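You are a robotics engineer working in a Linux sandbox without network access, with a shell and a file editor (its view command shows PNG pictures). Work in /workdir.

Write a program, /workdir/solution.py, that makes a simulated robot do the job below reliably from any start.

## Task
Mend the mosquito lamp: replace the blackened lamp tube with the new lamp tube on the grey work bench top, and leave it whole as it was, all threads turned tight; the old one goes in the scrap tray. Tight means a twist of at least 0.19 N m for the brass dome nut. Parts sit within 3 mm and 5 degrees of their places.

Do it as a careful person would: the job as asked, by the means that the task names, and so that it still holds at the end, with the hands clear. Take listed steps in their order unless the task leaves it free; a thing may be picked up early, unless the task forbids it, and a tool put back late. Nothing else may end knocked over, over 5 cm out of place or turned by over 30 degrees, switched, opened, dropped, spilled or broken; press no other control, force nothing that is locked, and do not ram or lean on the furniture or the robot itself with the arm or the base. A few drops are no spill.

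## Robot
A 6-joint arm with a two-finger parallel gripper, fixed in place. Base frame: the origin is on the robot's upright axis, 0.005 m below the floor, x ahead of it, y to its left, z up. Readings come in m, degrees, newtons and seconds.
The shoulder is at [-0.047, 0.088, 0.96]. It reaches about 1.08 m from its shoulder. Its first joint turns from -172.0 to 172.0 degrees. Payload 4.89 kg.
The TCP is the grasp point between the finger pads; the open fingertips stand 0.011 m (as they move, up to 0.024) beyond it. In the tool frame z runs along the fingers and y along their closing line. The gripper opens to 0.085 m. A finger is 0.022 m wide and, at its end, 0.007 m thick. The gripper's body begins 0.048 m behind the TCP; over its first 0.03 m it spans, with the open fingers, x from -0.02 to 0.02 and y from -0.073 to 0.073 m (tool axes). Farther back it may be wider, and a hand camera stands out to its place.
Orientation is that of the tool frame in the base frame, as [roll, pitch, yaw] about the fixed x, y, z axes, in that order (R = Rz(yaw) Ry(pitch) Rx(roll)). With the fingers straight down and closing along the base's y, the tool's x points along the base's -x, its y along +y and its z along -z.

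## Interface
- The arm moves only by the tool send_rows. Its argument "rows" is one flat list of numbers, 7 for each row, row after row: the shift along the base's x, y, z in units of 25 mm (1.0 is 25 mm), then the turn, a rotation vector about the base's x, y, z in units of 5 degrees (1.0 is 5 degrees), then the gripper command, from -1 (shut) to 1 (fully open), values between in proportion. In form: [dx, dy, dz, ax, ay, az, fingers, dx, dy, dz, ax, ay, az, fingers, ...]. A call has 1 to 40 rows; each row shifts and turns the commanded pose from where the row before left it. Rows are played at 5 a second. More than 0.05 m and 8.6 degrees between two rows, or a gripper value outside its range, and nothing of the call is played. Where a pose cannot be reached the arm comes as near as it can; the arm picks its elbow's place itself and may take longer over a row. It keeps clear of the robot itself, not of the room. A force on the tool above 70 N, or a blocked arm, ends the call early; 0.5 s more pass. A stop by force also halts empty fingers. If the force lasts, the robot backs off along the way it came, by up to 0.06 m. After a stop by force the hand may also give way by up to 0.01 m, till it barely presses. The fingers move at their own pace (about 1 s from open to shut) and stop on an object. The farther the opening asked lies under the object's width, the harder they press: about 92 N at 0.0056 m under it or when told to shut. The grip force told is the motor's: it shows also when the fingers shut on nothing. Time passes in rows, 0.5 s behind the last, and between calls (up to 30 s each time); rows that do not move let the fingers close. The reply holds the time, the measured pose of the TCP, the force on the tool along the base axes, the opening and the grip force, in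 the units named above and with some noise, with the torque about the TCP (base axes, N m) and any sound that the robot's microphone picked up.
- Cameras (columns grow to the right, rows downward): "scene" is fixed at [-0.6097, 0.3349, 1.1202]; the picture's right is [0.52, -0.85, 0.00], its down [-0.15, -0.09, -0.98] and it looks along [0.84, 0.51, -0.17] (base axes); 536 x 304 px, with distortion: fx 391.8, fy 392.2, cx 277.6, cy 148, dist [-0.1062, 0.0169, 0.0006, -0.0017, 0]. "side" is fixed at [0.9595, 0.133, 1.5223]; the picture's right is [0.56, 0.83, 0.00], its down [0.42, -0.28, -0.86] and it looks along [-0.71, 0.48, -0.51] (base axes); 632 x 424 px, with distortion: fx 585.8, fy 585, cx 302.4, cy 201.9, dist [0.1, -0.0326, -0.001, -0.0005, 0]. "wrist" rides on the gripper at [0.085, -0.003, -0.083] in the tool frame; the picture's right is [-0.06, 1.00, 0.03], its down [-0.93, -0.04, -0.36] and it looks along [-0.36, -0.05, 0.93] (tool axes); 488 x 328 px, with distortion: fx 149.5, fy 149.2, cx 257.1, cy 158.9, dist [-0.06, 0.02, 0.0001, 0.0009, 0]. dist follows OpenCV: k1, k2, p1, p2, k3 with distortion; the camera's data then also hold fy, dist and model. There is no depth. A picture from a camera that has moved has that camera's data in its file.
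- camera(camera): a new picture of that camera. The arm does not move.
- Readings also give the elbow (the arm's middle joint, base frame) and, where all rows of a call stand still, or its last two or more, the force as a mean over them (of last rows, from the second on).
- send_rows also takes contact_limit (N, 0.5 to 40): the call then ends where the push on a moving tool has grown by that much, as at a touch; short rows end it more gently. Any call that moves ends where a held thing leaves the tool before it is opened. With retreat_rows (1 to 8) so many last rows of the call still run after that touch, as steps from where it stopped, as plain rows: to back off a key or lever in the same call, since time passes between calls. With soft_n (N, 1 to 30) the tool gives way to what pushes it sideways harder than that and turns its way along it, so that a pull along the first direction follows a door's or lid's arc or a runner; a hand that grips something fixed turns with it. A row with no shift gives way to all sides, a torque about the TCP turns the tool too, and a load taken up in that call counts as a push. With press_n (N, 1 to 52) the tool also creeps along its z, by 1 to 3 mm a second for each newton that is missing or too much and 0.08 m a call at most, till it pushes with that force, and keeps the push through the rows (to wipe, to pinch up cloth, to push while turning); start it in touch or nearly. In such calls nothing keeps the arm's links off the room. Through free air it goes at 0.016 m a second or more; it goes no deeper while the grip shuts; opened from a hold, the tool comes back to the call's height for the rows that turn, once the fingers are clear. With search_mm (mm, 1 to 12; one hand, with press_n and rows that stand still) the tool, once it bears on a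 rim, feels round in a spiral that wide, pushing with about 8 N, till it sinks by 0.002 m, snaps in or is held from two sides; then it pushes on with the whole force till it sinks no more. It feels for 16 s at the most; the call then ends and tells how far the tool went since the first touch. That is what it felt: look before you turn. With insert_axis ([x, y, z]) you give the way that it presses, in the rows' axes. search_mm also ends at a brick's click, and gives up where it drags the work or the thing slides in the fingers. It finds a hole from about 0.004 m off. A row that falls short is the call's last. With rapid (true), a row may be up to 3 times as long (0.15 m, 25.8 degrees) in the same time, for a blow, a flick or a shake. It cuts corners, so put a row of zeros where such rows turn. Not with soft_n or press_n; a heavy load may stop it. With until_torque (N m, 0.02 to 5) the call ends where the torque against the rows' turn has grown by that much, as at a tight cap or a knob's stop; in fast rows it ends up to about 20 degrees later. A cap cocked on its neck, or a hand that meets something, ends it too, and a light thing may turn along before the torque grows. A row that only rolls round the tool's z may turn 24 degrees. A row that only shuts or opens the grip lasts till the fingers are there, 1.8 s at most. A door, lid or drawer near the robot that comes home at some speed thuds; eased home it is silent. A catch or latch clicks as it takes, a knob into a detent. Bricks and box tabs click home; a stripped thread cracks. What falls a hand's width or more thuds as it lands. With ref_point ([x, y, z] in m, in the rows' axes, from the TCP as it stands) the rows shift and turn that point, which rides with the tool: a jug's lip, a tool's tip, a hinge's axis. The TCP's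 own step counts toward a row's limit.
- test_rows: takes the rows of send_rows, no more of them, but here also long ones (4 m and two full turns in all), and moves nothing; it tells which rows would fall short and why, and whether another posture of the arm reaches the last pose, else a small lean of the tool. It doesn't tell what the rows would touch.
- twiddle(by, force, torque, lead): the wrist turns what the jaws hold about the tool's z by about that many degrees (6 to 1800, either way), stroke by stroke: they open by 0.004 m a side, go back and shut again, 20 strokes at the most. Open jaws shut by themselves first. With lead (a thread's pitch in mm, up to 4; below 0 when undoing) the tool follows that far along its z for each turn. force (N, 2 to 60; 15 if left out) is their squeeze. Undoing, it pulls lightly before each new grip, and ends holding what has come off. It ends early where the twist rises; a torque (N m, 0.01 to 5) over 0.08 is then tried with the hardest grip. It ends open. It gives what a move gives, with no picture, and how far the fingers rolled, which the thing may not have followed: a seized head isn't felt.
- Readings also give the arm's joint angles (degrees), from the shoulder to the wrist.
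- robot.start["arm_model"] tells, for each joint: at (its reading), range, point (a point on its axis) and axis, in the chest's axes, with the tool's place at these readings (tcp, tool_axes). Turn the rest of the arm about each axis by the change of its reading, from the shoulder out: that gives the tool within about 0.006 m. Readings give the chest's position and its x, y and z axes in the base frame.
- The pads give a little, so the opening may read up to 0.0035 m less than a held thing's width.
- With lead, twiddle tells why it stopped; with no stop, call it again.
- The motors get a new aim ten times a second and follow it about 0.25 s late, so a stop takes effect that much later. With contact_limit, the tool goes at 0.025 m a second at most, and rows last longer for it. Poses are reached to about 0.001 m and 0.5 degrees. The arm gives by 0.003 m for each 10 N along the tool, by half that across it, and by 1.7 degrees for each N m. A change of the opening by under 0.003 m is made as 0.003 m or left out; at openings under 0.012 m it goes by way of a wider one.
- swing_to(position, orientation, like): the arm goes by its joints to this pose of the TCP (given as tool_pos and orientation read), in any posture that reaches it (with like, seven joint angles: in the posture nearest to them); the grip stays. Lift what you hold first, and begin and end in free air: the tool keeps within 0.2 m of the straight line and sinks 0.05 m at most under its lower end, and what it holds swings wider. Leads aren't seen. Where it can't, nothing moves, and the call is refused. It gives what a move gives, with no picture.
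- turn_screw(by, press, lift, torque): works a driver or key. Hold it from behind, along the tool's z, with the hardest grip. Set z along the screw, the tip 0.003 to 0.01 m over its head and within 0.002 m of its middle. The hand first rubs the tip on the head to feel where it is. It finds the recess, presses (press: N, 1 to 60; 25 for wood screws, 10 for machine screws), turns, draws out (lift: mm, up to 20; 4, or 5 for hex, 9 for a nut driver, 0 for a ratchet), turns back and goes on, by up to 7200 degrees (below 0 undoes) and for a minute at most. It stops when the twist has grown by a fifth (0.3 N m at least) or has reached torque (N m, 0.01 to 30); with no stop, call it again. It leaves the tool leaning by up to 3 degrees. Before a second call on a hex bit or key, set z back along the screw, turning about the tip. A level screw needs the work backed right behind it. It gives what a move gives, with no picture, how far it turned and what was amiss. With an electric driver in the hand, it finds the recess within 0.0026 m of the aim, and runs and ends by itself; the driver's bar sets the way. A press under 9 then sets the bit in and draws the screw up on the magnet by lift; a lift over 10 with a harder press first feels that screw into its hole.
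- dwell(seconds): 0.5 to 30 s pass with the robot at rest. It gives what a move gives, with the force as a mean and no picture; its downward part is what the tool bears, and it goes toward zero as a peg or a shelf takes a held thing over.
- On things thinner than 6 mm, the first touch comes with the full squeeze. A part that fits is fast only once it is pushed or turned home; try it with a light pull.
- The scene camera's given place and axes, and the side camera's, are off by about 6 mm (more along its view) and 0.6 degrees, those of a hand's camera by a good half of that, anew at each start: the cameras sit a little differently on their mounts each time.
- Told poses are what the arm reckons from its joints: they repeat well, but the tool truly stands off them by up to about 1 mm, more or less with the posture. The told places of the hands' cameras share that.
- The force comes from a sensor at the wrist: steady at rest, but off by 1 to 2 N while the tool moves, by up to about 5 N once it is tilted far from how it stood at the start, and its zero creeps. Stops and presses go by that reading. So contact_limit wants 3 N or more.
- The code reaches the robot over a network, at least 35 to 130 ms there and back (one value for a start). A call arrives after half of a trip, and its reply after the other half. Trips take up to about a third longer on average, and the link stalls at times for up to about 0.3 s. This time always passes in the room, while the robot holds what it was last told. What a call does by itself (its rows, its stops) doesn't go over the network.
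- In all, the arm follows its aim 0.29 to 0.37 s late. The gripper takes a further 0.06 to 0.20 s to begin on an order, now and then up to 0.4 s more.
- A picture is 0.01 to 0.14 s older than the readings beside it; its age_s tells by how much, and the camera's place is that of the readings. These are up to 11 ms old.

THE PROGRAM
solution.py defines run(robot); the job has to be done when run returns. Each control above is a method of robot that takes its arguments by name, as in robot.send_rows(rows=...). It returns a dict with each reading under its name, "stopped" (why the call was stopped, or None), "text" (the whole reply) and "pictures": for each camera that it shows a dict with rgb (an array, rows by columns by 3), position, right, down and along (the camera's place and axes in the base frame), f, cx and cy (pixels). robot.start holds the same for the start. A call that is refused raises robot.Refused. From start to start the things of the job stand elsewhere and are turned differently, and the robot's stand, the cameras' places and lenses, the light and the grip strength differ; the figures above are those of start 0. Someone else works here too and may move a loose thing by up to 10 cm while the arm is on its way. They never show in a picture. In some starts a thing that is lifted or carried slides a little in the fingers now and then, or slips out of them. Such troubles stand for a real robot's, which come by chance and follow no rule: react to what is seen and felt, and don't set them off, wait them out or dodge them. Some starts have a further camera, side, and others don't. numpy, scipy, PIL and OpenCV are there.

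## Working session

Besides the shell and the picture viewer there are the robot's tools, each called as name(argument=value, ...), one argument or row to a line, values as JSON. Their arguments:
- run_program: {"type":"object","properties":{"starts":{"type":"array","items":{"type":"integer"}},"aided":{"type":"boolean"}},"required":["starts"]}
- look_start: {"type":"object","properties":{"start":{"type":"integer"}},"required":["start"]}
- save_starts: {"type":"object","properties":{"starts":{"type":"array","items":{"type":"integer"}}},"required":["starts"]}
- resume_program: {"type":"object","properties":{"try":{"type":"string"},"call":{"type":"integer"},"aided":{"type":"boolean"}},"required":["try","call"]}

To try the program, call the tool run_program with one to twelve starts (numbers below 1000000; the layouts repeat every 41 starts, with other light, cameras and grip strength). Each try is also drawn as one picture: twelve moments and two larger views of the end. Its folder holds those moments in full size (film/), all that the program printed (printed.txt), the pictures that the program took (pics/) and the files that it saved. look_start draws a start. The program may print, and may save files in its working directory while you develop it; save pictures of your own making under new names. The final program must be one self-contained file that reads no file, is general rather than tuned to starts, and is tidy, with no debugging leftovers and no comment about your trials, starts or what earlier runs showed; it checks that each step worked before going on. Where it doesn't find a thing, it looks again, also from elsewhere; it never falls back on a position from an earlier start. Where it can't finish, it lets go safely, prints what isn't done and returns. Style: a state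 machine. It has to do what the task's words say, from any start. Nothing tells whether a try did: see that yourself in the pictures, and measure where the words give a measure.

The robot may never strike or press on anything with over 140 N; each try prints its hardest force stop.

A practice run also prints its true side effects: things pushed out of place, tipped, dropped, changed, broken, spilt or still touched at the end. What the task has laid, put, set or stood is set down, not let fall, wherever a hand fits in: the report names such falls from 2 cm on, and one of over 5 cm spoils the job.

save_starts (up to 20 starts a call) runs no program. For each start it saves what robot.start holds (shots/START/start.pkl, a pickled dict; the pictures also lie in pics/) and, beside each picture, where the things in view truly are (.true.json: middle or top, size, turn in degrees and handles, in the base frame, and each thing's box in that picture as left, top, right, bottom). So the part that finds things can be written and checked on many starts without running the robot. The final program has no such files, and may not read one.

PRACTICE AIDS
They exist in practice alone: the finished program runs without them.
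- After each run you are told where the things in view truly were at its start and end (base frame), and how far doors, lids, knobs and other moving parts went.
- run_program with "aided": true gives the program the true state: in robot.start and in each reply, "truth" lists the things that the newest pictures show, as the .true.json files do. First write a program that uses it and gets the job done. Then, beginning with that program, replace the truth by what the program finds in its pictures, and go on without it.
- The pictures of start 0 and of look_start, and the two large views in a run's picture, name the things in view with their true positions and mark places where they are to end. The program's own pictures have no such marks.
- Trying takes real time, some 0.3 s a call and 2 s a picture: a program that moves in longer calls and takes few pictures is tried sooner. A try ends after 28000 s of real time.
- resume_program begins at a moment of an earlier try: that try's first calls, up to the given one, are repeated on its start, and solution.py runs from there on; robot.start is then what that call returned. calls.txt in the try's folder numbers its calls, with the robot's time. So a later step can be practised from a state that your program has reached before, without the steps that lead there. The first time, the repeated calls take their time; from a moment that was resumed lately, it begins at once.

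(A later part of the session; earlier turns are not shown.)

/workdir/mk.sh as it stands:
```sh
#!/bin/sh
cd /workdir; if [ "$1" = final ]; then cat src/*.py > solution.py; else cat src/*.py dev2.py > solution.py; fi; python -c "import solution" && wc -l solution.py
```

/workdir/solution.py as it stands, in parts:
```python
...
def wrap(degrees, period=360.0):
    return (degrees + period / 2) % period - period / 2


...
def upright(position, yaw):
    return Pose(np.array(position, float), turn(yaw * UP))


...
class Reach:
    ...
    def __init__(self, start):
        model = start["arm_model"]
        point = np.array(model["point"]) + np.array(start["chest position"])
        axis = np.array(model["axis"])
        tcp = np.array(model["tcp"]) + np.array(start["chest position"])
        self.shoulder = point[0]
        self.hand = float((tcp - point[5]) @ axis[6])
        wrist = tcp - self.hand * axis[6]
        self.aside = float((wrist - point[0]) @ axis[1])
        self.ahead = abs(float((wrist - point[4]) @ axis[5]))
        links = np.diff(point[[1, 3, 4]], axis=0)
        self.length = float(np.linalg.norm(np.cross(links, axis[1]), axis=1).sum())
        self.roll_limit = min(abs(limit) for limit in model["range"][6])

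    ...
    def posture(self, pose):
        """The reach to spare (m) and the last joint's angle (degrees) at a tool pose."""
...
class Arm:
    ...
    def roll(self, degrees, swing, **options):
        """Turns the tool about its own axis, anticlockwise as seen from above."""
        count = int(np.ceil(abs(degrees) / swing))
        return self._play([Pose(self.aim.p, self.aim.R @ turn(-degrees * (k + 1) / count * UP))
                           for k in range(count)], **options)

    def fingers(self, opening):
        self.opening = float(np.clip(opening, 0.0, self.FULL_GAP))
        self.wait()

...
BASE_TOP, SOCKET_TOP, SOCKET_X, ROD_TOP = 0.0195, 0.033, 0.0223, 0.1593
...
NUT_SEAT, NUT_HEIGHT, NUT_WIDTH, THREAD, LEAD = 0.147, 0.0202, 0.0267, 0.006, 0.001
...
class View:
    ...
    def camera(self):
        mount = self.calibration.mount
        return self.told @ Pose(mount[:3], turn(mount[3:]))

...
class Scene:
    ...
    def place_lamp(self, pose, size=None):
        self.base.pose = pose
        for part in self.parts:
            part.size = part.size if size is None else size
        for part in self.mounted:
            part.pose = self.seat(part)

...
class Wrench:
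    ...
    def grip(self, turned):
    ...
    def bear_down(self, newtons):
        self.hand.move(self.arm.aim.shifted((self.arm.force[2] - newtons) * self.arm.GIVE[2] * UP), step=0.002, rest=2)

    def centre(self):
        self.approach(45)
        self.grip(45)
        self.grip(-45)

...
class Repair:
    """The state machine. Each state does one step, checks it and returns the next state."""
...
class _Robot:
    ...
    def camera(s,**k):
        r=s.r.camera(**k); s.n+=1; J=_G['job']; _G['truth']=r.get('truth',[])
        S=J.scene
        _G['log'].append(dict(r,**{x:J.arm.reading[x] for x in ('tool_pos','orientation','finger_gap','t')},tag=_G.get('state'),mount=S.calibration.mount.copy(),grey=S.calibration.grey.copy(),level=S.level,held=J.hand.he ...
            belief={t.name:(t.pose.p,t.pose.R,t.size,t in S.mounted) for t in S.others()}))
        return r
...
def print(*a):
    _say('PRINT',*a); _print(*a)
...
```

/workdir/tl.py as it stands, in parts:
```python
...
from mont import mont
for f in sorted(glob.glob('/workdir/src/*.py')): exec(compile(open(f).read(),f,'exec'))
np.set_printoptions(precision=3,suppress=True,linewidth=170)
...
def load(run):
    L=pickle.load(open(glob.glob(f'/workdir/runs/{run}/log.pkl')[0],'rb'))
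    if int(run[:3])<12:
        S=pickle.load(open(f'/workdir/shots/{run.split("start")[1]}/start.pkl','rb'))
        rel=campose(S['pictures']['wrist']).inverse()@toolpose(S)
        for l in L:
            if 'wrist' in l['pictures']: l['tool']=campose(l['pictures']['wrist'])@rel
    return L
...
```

run_program(
  starts=[17,41,42,43,44,45,46,47,48,49,50,54],
  aided=true,
)

```text
start 17: the program ran to its end; ended at 1385 s after 743 calls; force stops 0; side effects: none; picture: runs/016_start17/film.png
truly, at the start (base frame, m): mosquito lamp base middle [0.534, 0.579, 0.827], turned -38.0 degrees; lamp tube middle [0.511, 0.765, 0.795], turned 41.0 degrees; lamp tube middle [0.516, 0.593, 0.814], turned -38.0 degrees; lamp cage middle [0.534, 0.579, 0.821], turned -38.0 degrees; lamp roof middle [0.534, 0.579, 0.881], turned -38.0 degrees; brass dome nut middle [0.534, 0.579, 0.903], turned -38.0 degrees; blackened lamp tube middle [0.551, 0.565, 0.814], turned -38.0 degrees; scrap tray top [0.675, 0.652, 0.751], turned -128.0 degrees
truly, at the end (base frame, m): mosquito lamp base middle [0.534, 0.579, 0.827], turned -38.0 degrees; lamp tube middle [0.551, 0.566, 0.814], turned 141.0 degrees; lamp tube middle [0.517, 0.593, 0.814], turned -38.0 degrees; lamp cage middle [0.534, 0.58, 0.821], turned -38.0 degrees; lamp roof middle [0.534, 0.58, 0.881], turned -38.0 degrees; brass dome nut middle [0.534, 0.579, 0.903], turned -130.0 degrees; blackened lamp tube middle [0.671, 0.645, 0.758], turned -128.0 degrees; scrap tray top [0.675, 0.652, 0.751], turned -128.0 degrees; scrap tray middle [0.675, 0.652, 0.761], turned -128.0 degrees; tennis ball middle [0.298, 0.736, 0.784], turned 0.0 degrees; brown lost property dish middle [0.298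, 0.736, 0.76], turned 0.0 degrees; lamp leaflet middle [0.687, 0.914, 0.875], turned -33.0 degrees
tighten_nut: the nut is not tight yet
The lamp is mended; its nut took a twist of 0.33 N m.

start 41: the program ran to its end; ended at 1284 s after 660 calls; force stops 0; side effects: none; picture: runs/016_start41/film.png
truly, at the start (base frame, m): mosquito lamp base middle [0.078, 0.703, 0.825], turned -35.0 degrees; lamp tube middle [-0.016, 0.925, 0.793], turned 175.0 degrees; lamp tube middle [0.059, 0.716, 0.812], turned -35.0 degrees; lamp cage middle [0.078, 0.703, 0.819], turned -35.0 degrees; lamp roof middle [0.078, 0.703, 0.88], turned -35.0 degrees; brass dome nut middle [0.078, 0.703, 0.903], turned 88.0 degrees; blackened lamp tube middle [0.096, 0.69, 0.812], turned -35.0 degrees; scrap tray top [0.222, 0.839, 0.749], turned 0.0 degrees
truly, at the end (base frame, m): mosquito lamp base middle [0.077, 0.709, 0.825], turned -37.0 degrees; lamp tube middle [0.095, 0.696, 0.812], turned -36.0 degrees; lamp tube middle [0.059, 0.723, 0.812], turned -37.0 degrees; lamp cage middle [0.077, 0.709, 0.819], turned -37.0 degrees; lamp roof middle [0.077, 0.709, 0.88], turned -37.0 degrees; brass dome nut middle [0.077, 0.709, 0.902], turned 51.0 degrees; blackened lamp tube middle [0.228, 0.838, 0.756], turned 0.0 degrees; scrap tray top [0.222, 0.839, 0.749], turned 0.0 degrees; scrap tray middle [0.222, 0.839, 0.758], turned 0.0 degrees; tennis ball middle [-0.208, 0.721, 0.782], turned -59.0 degrees; brown lost property dish middle [-0.208, 0.721, 0.758], turned -59.0 degrees
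tighten_nut: the nut is not tight yet
The lamp is mended; its nut took a twist of 0.34 N m.

start 42: the program ran to its end; ended at 996 s after 503 calls; force stops 0; side effects: none; picture: runs/016_start42/film.png
truly, at the start (base frame, m): mosquito lamp base middle [0.534, 0.682, 0.821], turned -69.0 degrees; lamp tube middle [0.507, 0.872, 0.79], turned 71.0 degrees; lamp tube middle [0.526, 0.703, 0.809], turned -69.0 degrees; lamp cage middle [0.534, 0.682, 0.816], turned -69.0 degrees; lamp roof middle [0.534, 0.682, 0.876], turned -69.0 degrees; brass dome nut middle [0.534, 0.682, 0.899], turned 63.0 degrees; blackened lamp tube middle [0.542, 0.661, 0.809], turned -69.0 degrees; scrap tray top [0.753, 0.599, 0.747], turned -38.0 degrees
truly, at the end (base frame, m): mosquito lamp base middle [0.535, 0.683, 0.821], turned -69.0 degrees; lamp tube middle [0.543, 0.663, 0.809], turned 111.0 degrees; lamp tube middle [0.527, 0.704, 0.809], turned -69.0 degrees; lamp cage middle [0.534, 0.683, 0.816], turned -69.0 degrees; lamp roof middle [0.534, 0.683, 0.876], turned -69.0 degrees; brass dome nut middle [0.535, 0.683, 0.897], turned 166.0 degrees; blackened lamp tube middle [0.748, 0.603, 0.766], turned 143.0 degrees; scrap tray top [0.763, 0.59, 0.747], turned -36.0 degrees; tennis ball middle [0.335, 0.781, 0.78], turned -18.0 degrees; brown lost property dish middle [0.335, 0.781, 0.755], turned -18.0 degrees; lamp leaflet middle [0.735, 0.936, 0.868], turned -33.0 degrees; scrap tray middle [0.763, 0.59, 0.757], turned -36.0 degrees
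The lamp is mended; its nut took a twist of 0.30 N m.

start 43: the program ran to its end; ended at 1104 s after 530 calls; force stops 0; side effects: none; picture: runs/016_start43/film.png
truly, at the start (base frame, m): mosquito lamp base middle [0.129, 0.628, 0.819], turned -8.0 degrees; lamp tube middle [0.188, 0.722, 0.788], turned -169.0 degrees; lamp tube middle [0.107, 0.631, 0.807], turned -8.0 degrees; lamp cage middle [0.129, 0.628, 0.814], turned -8.0 degrees; lamp roof middle [0.129, 0.628, 0.874], turned -8.0 degrees; brass dome nut middle [0.129, 0.628, 0.896], turned -8.0 degrees; blackened lamp tube middle [0.151, 0.625, 0.807], turned -8.0 degrees; scrap tray top [0.28, 0.775, 0.744], turned -21.0 degrees; tennis ball middle [-0.218, 0.695, 0.777], turned -60.0 degrees; brown lost property dish middle [-0.218, 0.695, 0.753], turned -60.0 degrees
truly, at the end (base frame, m): mosquito lamp base middle [0.128, 0.628, 0.819], turned -9.0 degrees; lamp tube middle [0.15, 0.624, 0.807], turned -8.0 degrees; lamp tube middle [0.106, 0.632, 0.807], turned -9.0 degrees; lamp cage middle [0.127, 0.628, 0.814], turned -9.0 degrees; lamp roof middle [0.128, 0.627, 0.874], turned -8.0 degrees; brass dome nut middle [0.128, 0.628, 0.896], turned 19.0 degrees; blackened lamp tube middle [0.28, 0.78, 0.751], turned 166.0 degrees; scrap tray top [0.28, 0.775, 0.744], turned -21.0 degrees; scrap tray middle [0.28, 0.775, 0.753], turned -21.0 degrees
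The lamp is mended; its nut took a twist of 0.40 N m.

start 44: the program ran to its end; ended at 409 s after 187 calls; force stops 0; side effects: none; picture: runs/016_start44/film.png
truly, at the start (base frame, m): mosquito lamp base middle [0.476, 0.749, 0.819], turned -74.0 degrees; lamp tube middle [0.279, 0.852, 0.787], turned 78.0 degrees; lamp tube middle [0.469, 0.771, 0.806], turned -74.0 degrees; lamp cage middle [0.476, 0.749, 0.813], turned -74.0 degrees; lamp roof middle [0.476, 0.749, 0.875], turned -74.0 degrees; brass dome nut middle [0.476, 0.749, 0.899], turned 86.0 degrees; blackened lamp tube middle [0.482, 0.727, 0.806], turned -74.0 degrees; scrap tray top [0.626, 0.629, 0.742], turned -37.0 degrees; tennis ball middle [0.16, 0.762, 0.775], turned 28.0 degrees; brown lost property dish middle [0.16, 0.762, 0.751], turned 28.0 degrees
truly, at the end (base frame, m): mosquito lamp base middle [0.476, 0.749, 0.819], turned -74.0 degrees; lamp tube middle [0.279, 0.852, 0.787], turned 78.0 degrees; lamp tube middle [0.469, 0.771, 0.806], turned -74.0 degrees; lamp cage middle [0.476, 0.749, 0.813], turned -74.0 degrees; lamp roof middle [0.476, 0.749, 0.875], turned -74.0 degrees; brass dome nut middle [0.476, 0.749, 0.899], turned 86.0 degrees; blackened lamp tube middle [0.482, 0.727, 0.806], turned -74.0 degrees; scrap tray top [0.626, 0.629, 0.742], turned -37.0 degrees; scrap tray middle [0.626, 0.629, 0.751], turned -37.0 degrees; lamp leaflet middle [0.609, 0.987, 0.861], turned -44.0 degrees; tennis ball middle [0.16, 0.762, 0.775], turned 28.0 degrees; brown lost property dish middle [0.16, 0.762, 0.751], turned 28.0 degrees; pink pump middle [0.185, 0.987, 0.796], turned -32.0 degrees; yellow pump head middle [0.145, 0.915,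 0.748], turned -78.0 degrees
measure_lamp: the lamp is not where it was seen
measure_lamp: the lamp is not where it was seen
measure_lamp: the lamp is not where it was seen
measure_lamp: the lamp is not where it was seen
measure_lamp: the lamp is not where it was seen
measure_lamp: the lamp is not where it was seen
Not done: the new tube is not on the lamp; the blackened tube is not in the scrap tray; the dome nut is not tightened

start 45: the program ran to its end; ended at 1159 s after 631 calls; force stops 0; side effects: none; picture: runs/016_start45/film.png
truly, at the start (base frame, m): mosquito lamp base middle [0.284, 0.589, 0.815], turned -16.0 degrees; lamp tube middle [0.483, 0.686, 0.783], turned -137.0 degrees; lamp tube middle [0.262, 0.595, 0.802], turned -16.0 degrees; lamp cage middle [0.284, 0.589, 0.809], turned -16.0 degrees; lamp roof middle [0.284, 0.589, 0.871], turned -16.0 degrees; brass dome nut middle [0.284, 0.589, 0.893], turned -131.0 degrees; blackened lamp tube middle [0.306, 0.582, 0.802], turned -16.0 degrees; scrap tray top [0.317, 0.745, 0.738], turned -117.0 degrees
truly, at the end (base frame, m): mosquito lamp base middle [0.284, 0.589, 0.815], turned -16.0 degrees; lamp tube middle [0.306, 0.583, 0.802], turned -16.0 degrees; lamp tube middle [0.263, 0.595, 0.802], turned -16.0 degrees; lamp cage middle [0.284, 0.589, 0.809], turned -16.0 degrees; lamp roof middle [0.284, 0.589, 0.871], turned -16.0 degrees; brass dome nut middle [0.284, 0.589, 0.893], turned -69.0 degrees; blackened lamp tube middle [0.316, 0.741, 0.746], turned -117.0 degrees; scrap tray top [0.317, 0.745, 0.738], turned -117.0 degrees; scrap tray middle [0.317, 0.745, 0.749], turned -117.0 degrees; tennis ball middle [0.061, 0.768, 0.771], turned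 22.0 degrees; brown lost property dish middle [0.061, 0.768, 0.747], turned 22.0 degrees; lamp leaflet middle [0.437, 0.936, 0.875], turned -34.0 degrees
tighten_nut: the nut is not tight yet
The lamp is mended; its nut took a twist of 0.26 N m.

start 46: the program ran to its end; ended at 1137 s after 581 calls; force stops 0; side effects: none; picture: runs/016_start46/film.png
truly, at the start (base frame, m): mosquito lamp base middle [0.415, 0.675, 0.819], turned -19.0 degrees; lamp tube middle [0.323, 0.791, 0.787], turned -130.0 degrees; lamp tube middle [0.394, 0.682, 0.806], turned -19.0 degrees; lamp cage middle [0.415, 0.675, 0.813], turned -19.0 degrees; lamp roof middle [0.415, 0.675, 0.874], turned -19.0 degrees; brass dome nut middle [0.415, 0.675, 0.896], turned -19.0 degrees; blackened lamp tube middle [0.436, 0.667, 0.806], turned -19.0 degrees; scrap tray top [0.581, 0.564, 0.743], turned -51.0 degrees; tennis ball middle [0.166, 0.769, 0.776], turned -14.0 degrees
truly, at the end (base frame, m): mosquito lamp base middle [0.416, 0.675, 0.819], turned -19.0 degrees; lamp tube middle [0.437, 0.668, 0.806], turned -19.0 degrees; lamp tube middle [0.394, 0.683, 0.806], turned -19.0 degrees; lamp cage middle [0.417, 0.676, 0.813], turned -19.0 degrees; lamp roof middle [0.416, 0.676, 0.874], turned -18.0 degrees; brass dome nut middle [0.416, 0.675, 0.896], turned 36.0 degrees; blackened lamp tube middle [0.584, 0.558, 0.75], turned 129.0 degrees; scrap tray top [0.581, 0.564, 0.743], turned -51.0 degrees; lamp leaflet middle [0.542, 0.896, 0.867], turned -51.0 degrees; scrap tray middle [0.581, 0.564, 0.754], turned -51.0 degrees; tennis ball middle [0.166, 0.769, 0.776], turned -14.0 degrees; brown lost property dish middle [0.166, 0.769, 0.751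], turned -14.0 degrees; yellow pump head middle [0.178, 0.863, 0.749], turned -60.0 degrees; pink pump middle [0.184, 0.966, 0.798], turned -37.0 degrees
The lamp is mended; its nut took a twist of 0.33 N m.

start 47: the program ran to its end; ended at 1071 s after 493 calls; force stops 0; side effects: none; picture: runs/016_start47/film.png
truly, at the start (base frame, m): mosquito lamp base middle [0.315, 0.667, 0.824], turned -28.0 degrees; lamp tube middle [0.196, 0.904, 0.792], turned -124.0 degrees; lamp tube middle [0.295, 0.678, 0.811], turned -28.0 degrees; lamp cage middle [0.315, 0.667, 0.818], turned -28.0 degrees; lamp roof middle [0.315, 0.667, 0.879], turned -28.0 degrees; brass dome nut middle [0.315, 0.667, 0.903], turned -50.0 degrees; blackened lamp tube middle [0.335, 0.657, 0.811], turned -28.0 degrees; scrap tray top [0.353, 0.841, 0.748], turned -10.0 degrees
truly, at the end (base frame, m): mosquito lamp base middle [0.315, 0.668, 0.824], turned -28.0 degrees; lamp tube middle [0.335, 0.657, 0.811], turned -28.0 degrees; lamp tube middle [0.295, 0.678, 0.811], turned -28.0 degrees; lamp cage middle [0.315, 0.667, 0.818], turned -28.0 degrees; lamp roof middle [0.315, 0.667, 0.879], turned -28.0 degrees; brass dome nut middle [0.315, 0.668, 0.901], turned -40.0 degrees; blackened lamp tube middle [0.349, 0.842, 0.755], turned -9.0 degrees; scrap tray top [0.353, 0.841, 0.748], turned -10.0 degrees; scrap tray middle [0.353, 0.841, 0.758], turned -10.0 degrees
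The lamp is mended; its nut took a twist of 0.42 N m.

start 48: the program ran to its end; ended at 1250 s after 675 calls; force stops 0; side effects: none; picture: runs/016_start48/film.png
truly, at the start (base frame, m): mosquito lamp base middle [0.205, 0.613, 0.826], turned 12.0 degrees; lamp tube middle [0.057, 0.835, 0.794], turned -34.0 degrees; lamp tube middle [0.182, 0.608, 0.814], turned 12.0 degrees; lamp cage middle [0.205, 0.613, 0.821], turned 12.0 degrees; lamp roof middle [0.205, 0.613, 0.882], turned 12.0 degrees; brass dome nut middle [0.205, 0.613, 0.904], turned 148.0 degrees; blackened lamp tube middle [0.227, 0.617, 0.814], turned 12.0 degrees; scrap tray top [0.257, 0.789, 0.75], turned 139.0 degrees; tennis ball middle [-0.08, 0.705, 0.783], turned -7.0 degrees; brown lost property dish middle [-0.08, 0.705, 0.758], turned -7.0 degrees; thumb nut middle [-0.276, 0.697, 0.757], turned -20.0 degrees; thumb nut middle [-0.324, 0.725, 0.757], turned 16.0 degrees; teal pump head middle [-0.262, 0.786, 0.757], turned -27.0 degrees; pink pump middle [-0.164, 0.9, 0.81], turned -8.0 degrees; yellow pump head middle [-0.206, 0.835, 0.757], turned 44.0 degrees; yellow pump middle [-0.218, 0.908, 0.81], turned -8.0 degrees
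truly, at the end (base frame, m): mosquito lamp base middle [0.204, 0.613, 0.826], turned 12.0 degrees; lamp tube middle [0.226, 0.618, 0.814], turned 11.0 degrees; lamp tube middle [0.182, 0.609, 0.814], turned 12.0 degrees; lamp cage middle [0.205, 0.613, 0.821], turned 12.0 degrees; lamp roof middle [0.204, 0.614, 0.882], turned 11.0 degrees; brass dome nut middle [0.204, 0.613, 0.904], turned -73.0 degrees; blackened lamp tube middle [0.254, 0.791, 0.758], turned -40.0 degrees; scrap tray top [0.257, 0.789, 0.75], turned 139.0 degrees; scrap tray middle [0.257, 0.789, 0.761], turned 139.0 degrees; tennis ball middle [-0.08, 0.705, 0.783], turned -7.0 degrees; brown lost property dish middle [-0.08, 0.705, 0.758], turned -7.0 degrees
tighten_nut: the nut is not tight yet
The lamp is mended; its nut took a twist of 0.28 N m.

start 49: the program ran to its end; ended at 919 s after 431 calls; force stops 0; side effects: none; picture: runs/016_start49/film.png
truly, at the start (base frame, m): mosquito lamp base middle [0.368, 0.547, 0.816], turned -74.0 degrees; lamp tube middle [0.265, 0.691, 0.784], turned -174.0 degrees; lamp tube middle [0.362, 0.569, 0.803], turned -74.0 degrees; lamp cage middle [0.368, 0.547, 0.81], turned -74.0 degrees; lamp roof middle [0.368, 0.547, 0.871], turned -74.0 degrees; brass dome nut middle [0.368, 0.547, 0.893], turned -74.0 degrees; blackened lamp tube middle [0.374, 0.526, 0.803], turned -74.0 degrees; scrap tray top [0.485, 0.436, 0.74], turned -113.0 degrees; scrap tray middle [0.485, 0.436, 0.75], turned -113.0 degrees; tennis ball middle [0.192, 0.639, 0.773], turned -62.0 degrees
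truly, at the end (base frame, m): mosquito lamp base middle [0.369, 0.548, 0.816], turned -74.0 degrees; lamp tube middle [0.374, 0.526, 0.803], turned -74.0 degrees; lamp tube middle [0.362, 0.569, 0.803], turned -74.0 degrees; lamp cage middle [0.368, 0.548, 0.81], turned -74.0 degrees; lamp roof middle [0.368, 0.547, 0.871], turned -74.0 degrees; brass dome nut middle [0.369, 0.548, 0.893], turned -138.0 degrees; blackened lamp tube middle [0.484, 0.43, 0.747], turned 67.0 degrees; scrap tray top [0.485, 0.436, 0.74], turned -113.0 degrees; tennis ball middle [0.192, 0.639, 0.773], turned -62.0 degrees; lamp leaflet middle [0.553, 0.725, 0.862], turned -26.0 degrees; scrap tray middle [0.485, 0.436, 0.75], turned -113.0 degrees; brown lost property dish middle [0.192, 0.639, 0.748], turned -62.0 degrees; pink pump middle [0.234, 0.885, 0.797], turned -40.0 degrees; yellow pump head middle [0.189, 0.795, 0.747], turned -18.0 degrees
The lamp is mended; its nut took a twist of 0.31 N m.

start 50: the program ran to its end; ended at 2485 s after 1577 calls; force stops 0; side effects: none; picture: runs/016_start50/film.png
truly, at the start (base frame, m): mosquito lamp base middle [0.107, 0.641, 0.813], turned -16.0 degrees; lamp tube middle [-0.061, 0.845, 0.783], turned -162.0 degrees; lamp tube middle [0.087, 0.647, 0.802], turned -16.0 degrees; lamp cage middle [0.107, 0.641, 0.808], turned -16.0 degrees; lamp roof middle [0.107, 0.641, 0.866], turned -16.0 degrees; brass dome nut middle [0.107, 0.641, 0.887], turned -16.0 degrees; blackened lamp tube middle [0.128, 0.635, 0.802], turned -16.0 degrees; scrap tray top [0.103, 0.775, 0.741], turned -9.0 degrees; tennis ball middle [-0.21, 0.62, 0.773], turned -16.0 degrees; brown lost property dish middle [-0.21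, 0.62, 0.749], turned -16.0 degrees; scrap tray middle [0.103, 0.775, 0.75], turned -9.0 degrees; yellow pump head middle [-0.204, 0.754, 0.747], turned -15.0 degrees
truly, at the end (base frame, m): mosquito lamp base middle [0.108, 0.642, 0.813], turned -17.0 degrees; lamp tube middle [0.128, 0.635, 0.802], turned -17.0 degrees; lamp tube middle [0.087, 0.648, 0.802], turned -17.0 degrees; lamp cage middle [0.108, 0.641, 0.808], turned -17.0 degrees; lamp roof middle [0.108, 0.642, 0.866], turned -16.0 degrees; brass dome nut middle [0.108, 0.642, 0.887], turned -32.0 degrees; blackened lamp tube middle [0.108, 0.775, 0.747], turned 171.0 degrees; scrap tray top [0.099, 0.777, 0.741], turned -9.0 degrees; scrap tray middle [0.099, 0.777, 0.75], turned -9.0 degrees; tennis ball middle [-0.21, 0.62, 0.773], turned -16.0 degrees; brown lost property dish middle [-0.21, 0.62, 0.749], turned -16.0 degrees; lamp leaflet middle [0.111, 1.018, 0.872], turned 4.0 degrees; yellow pump head middle [-0.204, 0.754, 0.747], turned -15.0 degrees
tighten_nut: the nut is not tight yet
tighten_nut: the nut is not tight yet
tighten_nut: the nut is not tight yet
tighten_nut: the nut is not tight yet
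tighten_nut: the nut is not tight yet
tighten_nut: the nut is not tight yet
Not done: the dome nut is not tightened

start 54: the program ran to its end; ended at 1831 s after 1193 calls; force stops 0; side effects: none; picture: runs/016_start54/film.png
truly, at the start (base frame, m): mosquito lamp base middle [0.45, 0.499, 0.814], turned -50.0 degrees; lamp tube middle [0.333, 0.607, 0.781], turned -35.0 degrees; lamp tube middle [0.436, 0.516, 0.801], turned -50.0 degrees; lamp cage middle [0.45, 0.499, 0.808], turned -50.0 degrees; lamp roof middle [0.45, 0.499, 0.87], turned -50.0 degrees; brass dome nut middle [0.45, 0.499, 0.892], turned -50.0 degrees; blackened lamp tube middle [0.465, 0.481, 0.801], turned -50.0 degrees; scrap tray top [0.453, 0.687, 0.736], turned 122.0 degrees
truly, at the end (base frame, m): mosquito lamp base middle [0.451, 0.499, 0.814], turned -51.0 degrees; lamp tube middle [0.466, 0.482, 0.801], turned 131.0 degrees; lamp tube middle [0.436, 0.517, 0.801], turned -51.0 degrees; lamp cage middle [0.451, 0.499, 0.808], turned -51.0 degrees; lamp roof middle [0.451, 0.5, 0.87], turned -50.0 degrees; brass dome nut middle [0.451, 0.499, 0.892], turned 54.0 degrees; blackened lamp tube middle [0.451, 0.69, 0.744], turned -58.0 degrees; scrap tray top [0.453, 0.687, 0.736], turned 122.0 degrees; scrap tray middle [0.453, 0.687, 0.747], turned 122.0 degrees
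tighten_nut: the nut is not tight yet
tighten_nut: the nut is not tight yet
tighten_nut: the nut is not tight yet
tighten_nut: the nut is not tight yet
tighten_nut: the nut is not tight yet
tighten_nut: the nut is not tight yet
Not done: the dome nut is not tightened
```

```bash
cd /workdir && python st.py '016_*' m; for s in 17 41 43 45 46 48 50 54; do echo == $s; grep -h "wrench tighten" runs/016_start$s/dev.txt | head -3| sed 's/.*axis//; s/ERR.*//' | cut -c1-330; done
```

```text
016_start17 scrap_old_tube[0,0] run_nut_down[0,0] tighten_nut[0,0,0] T=0.05 T=0.23 T=0.33
016_start41 scrap_old_tube[0,0] new_tube[2] tighten_nut[0,0] T=0.19 T=0.34
016_start42 scrap_old_tube[0,0] new_tube[2] cage[2] T=0.30
016_start43 scrap_old_tube[0,0] cage[5] T=0.40
016_start44 find_lamp[0,0,0,0,0,0] measure_lamp[0,0,0,0,0,0] recover[0,0,0,0,0] 
016_start45 scrap_old_tube[0,0] tighten_nut[0,0] T=0.17 T=0.26
016_start46 scrap_old_tube[0,0] new_tube[3] roof[12] slid:cage[-0.7,0.5,6.0] slid:tube[-0.0,0.0,-0.0] T=0.33
016_start47 scrap_old_tube[0,0] T=0.42
016_start48 scrap_old_tube[0,0] tighten_nut[0,0] slid:tube[-1.3,1.1,5.3] T=0.14 T=0.28
016_start49 scrap_old_tube[0,0] new_tube[2] cage[2] T=0.31
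016_start50 scrap_old_tube[0,0] roof[7] run_nut_down[0,0,0] tighten_nut[0,0,0,0,0,0,0,0] recover[0,0,0,0,0] T=0.18 T=0.17 T=0.14 T=0.14 T=0.19 T=0.09 T=0.10 T=0.13
016_start54 scrap_old_tube[0,0] new_tube[2] tighten_nut[0,0,0,0,0,0] recover[0,0,0,0,0] T=0.23 T=0.16 T=0.18 T=0.18 T=0.19 T=0.19
== 17
 0.00/1/1.2 0.5 -0.01/15/-0.6 0.04/17/-1.2 -0.03/17/-1.8 -0.02/19/-2.3 0.03/17/-2.7 0.05/19/-3.0 0.3 -0.08/10/-1.5 0.04/11/-2.5 -0.07/11/-3.2 0.0 0.01/6/-1.3 -0.10/7/-2.1 0.05/7/-3.0 0.1 0.04/6/-1.0 0.03/4/-2.0 0.01/4/-3.0 0.2 -0.11/4/-0.8 [ 0.3  -0.26  4.22] 66.9 
 0.01/1/1.3 0.0 -0.15/18/0.2 -0.12/18/-0.1 -0.12/18/-0.6 -0.09/19/-0.9 0.24/19/-1.0 0.01/19/-1.1 0.11/20/-1.3 0.12/19/-1.4 0.09/19/-1.6 0.03/19/-1.7 0.02/20/-1.9 0.21/20/-2.1 0.03/19/-2.6 0.13/19/-2.8 -0.02/19/-3.0 0.4 0.14/12/-1.5 [-4.24 -1.98 11.78] 69.7 
 -0.01/1/0.6 0.3 0.27/15/0.2 0.32/17/0.1 [-1.9  -2.54 17.29] 69.1 
== 41
 0.00/0/-0.1 0.1 0.03/16/-0.8 0.04/17/-1.3 0.12/18/-1.7 0.19/20/-2.2 -0.00/20/-2.5 0.04/17/-2.5 0.06/19/-2.7 0.12/19/-3.0 0.1 0.12/11/-1.6 -0.15/13/-1.9 0.08/13/-2.2 0.01/11/-2.5 -0.07/13/-2.9 -0.07/12/-3.1 0.1 0.10/6/-0.8 0.12/8/-1.2 [-2.5   3.69  7.96] 78.4 
 0.01/-0/-0.3 0.1 0.20/17/-1.0 0.03/19/-1.4 0.25/16/-1.9 0.15/18/-2.3 -0.21/19/-2.6 -0.20/19/-3.0 0.0 -0.10/10/-1.2 0.18/12/-1.5 0.35/12/-1.9 [-1.4   0.53 12.31] 78.1 
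== 43
 0.02/0/0.7 0.2 -0.11/17/0.2 0.08/19/0.1 0.14/17/-0.1 0.07/19/-0.3 0.15/19/-0.5 0.12/19/-0.7 0.21/19/-0.9 0.28/19/-1.0 0.19/19/-1.2 0.14/19/-1.3 0.26/22/-1.5 0.27/19/-1.7 0.32/19/-1.8 0.42/19/-1.9 [-2.96 -2.95 19.16] 38.9 
== 45
 0.00/-0/0.3 0.3 0.01/18/0.0 -0.06/18/-0.4 -0.07/21/-0.5 0.01/18/-0.7 -0.03/18/-0.9 0.06/20/-0.9 0.07/20/-1.0 0.00/20/-1.2 0.10/18/-1.6 0.11/21/-1.8 0.11/20/-1.9 0.12/18/-2.1 0.09/20/-2.1 0.15/20/-2.3 0.15/18/-2.4 0.17/20/-2.6 [-2.33 -3.53 20.38] 61.4 
 -0.01/1/0.0 0.1 0.19/17/-0.9 0.16/19/-1.0 0.23/19/-1.2 0.23/19/-1.1 0.21/19/-1.3 0.26/20/-1.5 0.12/20/-1.9 0.11/19/-2.1 0.03/19/-2.3 0.01/19/-2.4 0.04/19/-2.6 0.06/19/-2.9 0.07/19/-3.0 0.04/21/-3.3 0.1 0.23/12/-1.1 0.10/12/-1.3 [-1.24 -2.66 12.23] 65.6 
== 46
 -0.01/1/1.3 0.2 0.14/18/0.4 0.21/18/0.3 0.21/19/0.2 0.21/19/0.0 0.22/19/-0.1 0.20/19/-0.4 0.21/19/-0.6 0.28/19/-0.8 0.23/19/-0.9 0.24/18/-1.4 0.24/21/-1.7 0.29/19/-1.8 0.28/19/-1.8 0.32/20/-1.9 [ 0.15  0.54 20.28] 45.1 
== 48
 0.00/1/0.7 0.4 0.14/18/0.7 0.10/17/0.6 0.12/19/0.5 0.11/19/0.4 0.12/19/0.1 0.11/19/-0.3 0.08/19/-0.6 0.02/20/-1.0 0.01/18/-1.4 0.01/19/-1.7 -0.01/19/-2.1 -0.01/17/-2.5 -0.06/19/-3.1 0.1 0.06/12/-0.1 0.12/14/-0.2 0.14/12/-0.3 [-2.01 -2.78 11.89] 53.4 
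 -0.01/1/1.2 0.1 0.21/18/1.1 0.26/19/0.9 0.27/20/0.7 0.21/18/0.5 0.24/20/-0.0 0.21/18/-0.2 0.22/17/-0.6 0.20/19/-0.9 0.20/19/-1.1 0.13/19/-1.5 0.15/19/-1.9 0.11/20/-2.3 0.10/19/-2.6 0.02/17/-3.3 0.2 0.23/13/-0.2 0.28/13/-0.3 [-1.85 -3.04 13.47] 52.9 
== 50
 0.02/0/1.2 0.2 0.12/17/1.0 0.12/18/0.5 0.11/19/-0.3 0.12/17/-0.8 0.11/17/-2.1 0.13/17/-2.7 0.20/17/-3.4 0.1 0.12/12/-0.7 0.15/12/-1.0 0.15/12/-1.5 0.17/14/-1.9 0.12/13/-2.2 0.14/13/-2.5 0.15/12/-2.7 0.17/14/-3.1 0.1 0.07/8/-1.3 [-0.32 -0.6   8.27] 40.8 
 -0.01/1/0.5 0.4 0.01/16/-0.2 0.04/17/-1.4 0.08/17/-2.0 0.16/16/-3.0 0.1 0.01/11/-1.4 0.08/12/-1.8 0.09/12/-2.1 0.15/12/-2.4 0.15/14/-2.8 0.17/12/-3.1 0.2 0.01/8/-1.1 0.04/10/-1.3 0.08/8/-1.6 0.12/10/-1.8 0.12/9/-2.1 0.16/9/-2.2 [-3.04  1.28  8.56] 40.7 
 0.01/0/0.8 0.0 -0.06/17/-0.7 -0.01/16/-1.4 0.03/17/-2.8 0.08/16/-4.1 0.4 -0.01/11/-1.3 0.03/13/-1.7 0.07/12/-2.0 0.09/12/-2.5 0.14/14/-2.9 0.15/12/-3.2 0.2 0.01/8/-1.1 0.03/8/-1.3 0.05/10/-1.7 0.09/8/-1.8 0.11/10/-2.1 0.15/10/-2.2 [0.54 1.06 9.97] 39.8 
== 54
 -0.02/-1/0.3 0.2 0.03/18/0.2 0.07/18/0.1 0.01/18/-0.1 0.03/20/-0.4 0.08/18/-0.6 0.08/18/-1.2 0.08/20/-1.5 0.07/18/-1.7 0.01/21/-1.7 -0.10/18/-2.0 0.21/18/-2.4 0.17/20/-2.5 0.12/21/-2.8 0.15/19/-2.8 0.20/19/-3.2 0.4 0.07/11/-0.6 [-3.32 -2.65 10.94] 36.4 
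 -0.01/-1/0.3 0.1 0.14/18/0.2 0.11/18/-0.2 0.04/20/-0.6 0.07/20/-1.0 0.08/17/-1.2 0.07/20/-1.5 0.07/18/-1.9 0.07/19/-2.4 0.06/19/-2.8 0.03/18/-3.1 0.2 0.11/11/-0.4 0.12/14/-0.6 0.09/13/-0.8 0.04/14/-1.0 0.07/14/-1.2 0.05/11/-1.3 [-3.58 -2.09 11.28] 35.0 
 -0.01/-1/0.3 0.2 0.15/18/0.1 0.11/18/-0.2 0.07/20/-0.6 0.11/19/-0.9 0.05/18/-1.3 0.03/20/-1.6 0.10/17/-1.9 0.07/19/-2.3 0.07/19/-2.7 0.07/19/-3.1 0.1 0.16/14/0.1 0.17/11/0.0 0.11/13/-0.1 0.12/13/-0.3 0.09/12/-0.5 0.07/15/-1.1 [-5.66 -0.22 14.82] 35.3 
```

```bash
cd /workdir && for s in 17 41 48 50 54; do grep -m1 "STATE tighten_nut" runs/016_start$s/dev.txt; done; cat > xhead.py <<'E'

# ===== experiment head
import pickle, traceback
class _R:
    def __init__(s,r,st): s.r=r; s.start=st; s.Refused=r.Refused
    def __getattr__(s,n): return getattr(s.r,n)
_MODEL=pickle.loads(MODELBYTES)
_N={'lamp base':'mosquito lamp base','cage':'lamp cage','roof':'lamp roof','dome nut':'brass dome nut','new tube':'lamp tube','blackened tube':'blackened lamp tube','scrap tray':'scrap tray'}
def truth(robot): return [t for t in robot.camera(camera='wrist')['truth']]
def tr(T,name): return [t for t in T if t['name']==_N[name] and 'centre' in t][0]
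def setup(robot):
    J=Repair(_R(robot,dict(robot.start,**_MODEL)))
    T=truth(robot); b=tr(T,'lamp base'); S=J.scene
    S.level=b['foot_top_z'][0]; sc=(b['foot_top_z'][1]-S.level)/ROD_TOP
    S.place_lamp(upright([*b['centre'][:2],S.level],b['yaw']),np.ones(3)*sc)
    return J
E
cat > x.sh <<'E'
#!/bin/sh
cd /workdir; python - <<P
import pickle,glob
S=pickle.load(open('shots/0/start.pkl','rb'))
m=pickle.dumps({k:S[k] for k in ('arm_model','chest position')})
open('solution.py','w').write(''.join(open(f).read() for f in sorted(glob.glob('src/*.py')))+open('xhead.py').read().replace('MODELBYTES',repr(m))+open('$1').read())
P
python -c "import solution"
E
chmod +x x.sh; cat > e11.py <<'E'
def run(robot):
    J=setup(robot); A,W,S=J.arm,J.wrench,J.scene
    def ang():
        T=truth(robot); return tr(T,'dome nut')['yaw']-tr(T,'lamp base')['yaw']
    W.centre(); a0=ang(); rel=lambda:int(-wrap(ang()-a0))
    def reset():
        W.bear_down(0); W.grip(-20); A.fingers(0); W.bear_down(15); W.bear_down(15); A.roll(50,4); W.bear_down(0); W.grip(40)
    reset(); W.bear_down(15); o=[]
    for k in range(22):
        W.bear_down(15); A.roll(-3,3); t=A.twist; o.append('%d:%.2f'%(rel(),t))
    print('grip',A.squeeze,*o)
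    for sq,sw,press in ((0.004,2,15),(0.008,2,15),(0.03,2,15),(0.03,4,15),(0.008,4,10)):
        reset(); W.bear_down(8); A.roll(-90,8,until_torque=0.1); s=rel(); W.bear_down(0); W.grip(15); A.fingers(NUT_WIDTH*S.scale-sq); W.bear_down(press); W.bear_down(press); s2=rel(); t0=A.twist; r0=A.reach.posture(A.pose)[1]
        st=A.roll(-24,sw,until_torque=0.3); t=A.twist
        print(sq,sw,press,'grip',A.squeeze,'snug',s,s2,'t0',t0,'->',rel(),t,bool(st),'rolled %.0f'%(A.reach.posture(A.pose)[1]-r0),A.force)
    print(st,A.reading['text'][-400:])
E
./x.sh e11.py
```

```text
 903.5 #397 STATE tighten_nut
 974.4 #432 STATE tighten_nut
 917.9 #411 STATE tighten_nut
 932.0 #416 STATE tighten_nut
 859.8 #390 STATE tighten_nut
```

resume_program(
  try="016_start50",
  call=416,
  aided=true,
)

```text
start 50: the program ran to its end; ended at 1272 s after 253 calls; force stops 0; side effects: mz nut is still touched; picture: runs/017_start50/film.png
truly, at the start (base frame, m): mosquito lamp base middle [0.107, 0.641, 0.813], turned -16.0 degrees; lamp tube middle [-0.061, 0.845, 0.783], turned -162.0 degrees; lamp tube middle [0.087, 0.647, 0.802], turned -16.0 degrees; lamp cage middle [0.107, 0.641, 0.808], turned -16.0 degrees; lamp roof middle [0.107, 0.641, 0.866], turned -16.0 degrees; brass dome nut middle [0.107, 0.641, 0.887], turned -16.0 degrees; blackened lamp tube middle [0.128, 0.635, 0.802], turned -16.0 degrees; scrap tray top [0.103, 0.775, 0.741], turned -9.0 degrees; tennis ball middle [-0.21, 0.62, 0.773], turned -16.0 degrees; brown lost property dish middle [-0.21, 0.62, 0.749], turned -16.0 degrees; scrap tray middle [0.103, 0.775, 0.75], turned -9.0 degrees; yellow pump head middle [-0.204, 0.754, 0.747], turned -15.0 degrees
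truly, at the end (base frame, m): mosquito lamp base middle [0.107, 0.641, 0.813], turned -16.0 degrees; lamp tube middle [0.128, 0.635, 0.802], turned -17.0 degrees; lamp tube middle [0.087, 0.647, 0.802], turned -16.0 degrees; lamp cage middle [0.108, 0.641, 0.808], turned -17.0 degrees; lamp roof middle [0.108, 0.641, 0.866], turned -16.0 degrees; brass dome nut middle [0.107, 0.641, 0.887], turned -28.0 degrees; blackened lamp tube middle [0.108, 0.775, 0.747], turned 171.0 degrees; scrap tray top [0.099, 0.777, 0.741], turned -9.0 degrees; scrap tray middle [0.099, 0.777, 0.75], turned -9.0 degrees; tennis ball middle [-0.21, 0.62, 0.773], turned -16.0 degrees; brown lost property dish middle [-0.21, 0.62, 0.749], turned -16.0 degrees; yellow pump head middle [-0.204, 0.754, 0.747], turned -15.0 degrees; lamp leaflet middle [0.111, 1.018, 0.872], turned 4.0 degrees; pink pump middle [-0.265, 0.856, 0.798], turned -2.0 degrees
grip 16.8 -56:0.02 -56:0.03 -53:0.03 -50:0.03 -48:0.07 -45:0.07 -42:0.09 -39:0.10 -37:0.07 -33:0.10 -31:0.12 -28:0.11 -25:0.11 -22:0.08 -19:0.11 -16:0.09 -13:0.09 -10:0.11 -7:0.12 -3:0.11 -1:0.14 2:0.13
0.004 2 15 grip 21.2 snug -3 -3 t0 0.04 -> 3 0.09 False rolled 24 [-0.2  0.5  2.6]
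0.008 2 15 grip 42.5 snug -3 -3 t0 0.03 -> 10 0.29 False rolled 23 [-1.  -0.7 10.4]
0.03 2 15 grip 41.6 snug -1 -1 t0 0.03 -> 10 -0.09 True rolled 14 [-0.3  2.1  0. ]
0.03 4 15 grip 41.9 snug -4 -4 t0 0.04 -> 11 -0.14 True rolled 15 [-0.2  1.5  0.1]
0.008 4 10 grip 40.9 snug -2 -1 t0 0.09 -> 10 -0.14 True rolled 12 [-0.9  1.4  0.1]
stopped in row 4: the torque grew by the amount asked; the commanded pose is now the measured one .14, -0.14]
finger_gap: 0.0258
grasp_force: 40.9
joint angles: [73.7, 26.1, 0.0, 93.2, 119.5, 89.9, -3.1]
elbow: [0.1061, 0.1811, 1.3421]
joints allow a turn about the tool's z of: [170.0, -170.0]
chest position: [-0.0002, 0.0001, 0.9599]
chest axes: [[1.0, 0.0, 0.0], [0.0, 1.0, 0.0], [0.0, 0.0, 1.0]]
stopped in row 4: the torque grew by the amount asked; the commanded pose is now the measured one
```

resume_program(
  try="016_start17",
  call=397,
  aided=true,
)

```text
start 17: the program ran to its end; ended at 1242 s after 257 calls; force stops 0; side effects: mz nut is still touched; picture: runs/018_start17/film.png
truly, at the start (base frame, m): mosquito lamp base middle [0.534, 0.579, 0.827], turned -38.0 degrees; lamp tube middle [0.511, 0.765, 0.795], turned 41.0 degrees; lamp tube middle [0.516, 0.593, 0.814], turned -38.0 degrees; lamp cage middle [0.534, 0.579, 0.821], turned -38.0 degrees; lamp roof middle [0.534, 0.579, 0.881], turned -38.0 degrees; brass dome nut middle [0.534, 0.579, 0.903], turned -38.0 degrees; blackened lamp tube middle [0.551, 0.565, 0.814], turned -38.0 degrees; scrap tray top [0.675, 0.652, 0.751], turned -128.0 degrees
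truly, at the end (base frame, m): mosquito lamp base middle [0.534, 0.579, 0.827], turned -38.0 degrees; lamp tube middle [0.551, 0.566, 0.814], turned 141.0 degrees; lamp tube middle [0.516, 0.593, 0.814], turned -38.0 degrees; lamp cage middle [0.534, 0.58, 0.821], turned -38.0 degrees; lamp roof middle [0.534, 0.579, 0.881], turned -38.0 degrees; brass dome nut middle [0.534, 0.579, 0.903], turned -132.0 degrees; blackened lamp tube middle [0.671, 0.645, 0.758], turned -128.0 degrees; scrap tray top [0.675, 0.652, 0.751], turned -128.0 degrees; scrap tray middle [0.675, 0.652, 0.761], turned -128.0 degrees; tennis ball middle [0.298, 0.736, 0.784], turned 0.0 degrees; brown lost property dish middle [0.298, 0.736, 0.76], turned 0.0 degrees; lamp leaflet middle [0.687, 0.914, 0.875], turned -33.0 degrees; yellow pump head middle [0.289, 0.894, 0.757], turned -8.0 degrees
grip 29.3 -47:0.01 -44:-0.01 -41:0.01 -38:0.01 -35:0.01 -32:0.02 -29:-0.01 -26:0.01 -23:0.02 -20:0.02 -16:0.02 -14:0.01 -11:0.03 -7:0.04 -4:0.05 -1:0.07 2:0.11 4:0.14 7:0.22 10:0.27 11:0.30 12:0.30
0.004 2 15 grip 23.7 snug 4 4 t0 -0.09 -> 11 -0.19 True rolled 19 [0.3 0.5 1.6]
0.008 2 15 grip 67.6 snug 5 4 t0 0.13 -> 18 -0.34 True rolled 15 [ 1.3 -0.9  2. ]
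0.03 2 15 grip 68.3 snug 4 3 t0 0.01 -> 12 0.05 True rolled 10 [0.1 0.  1.6]
0.03 4 15 grip 68.2 snug 6 5 t0 0.04 -> 12 -0.23 True rolled 7 [ 1.1 -0.8  1.9]
0.008 4 10 grip 69.1 snug 20 20 t0 0.3 -> 21 -0.52 True rolled 1 [-0.4  1.1  1.2]
stopped in row 2: the torque grew by the amount asked; the commanded pose is now the measured one 0.09, -0.52]
finger_gap: 0.0269
grasp_force: 69.1
joint angles: [40.5, 38.4, 0.0, 70.5, 109.1, 90.1, -14.1]
elbow: [0.2559, 0.1771, 1.2929]
joints allow a turn about the tool's z of: [190.0, -160.0]
chest position: [-0.0002, -0.0, 0.9602]
chest axes: [[1.0, 0.0, 0.0], [0.0, 1.0, 0.0], [0.0, 0.0, 1.0]]
stopped in row 2: the torque grew by the amount asked; the commanded pose is now the measured one
```

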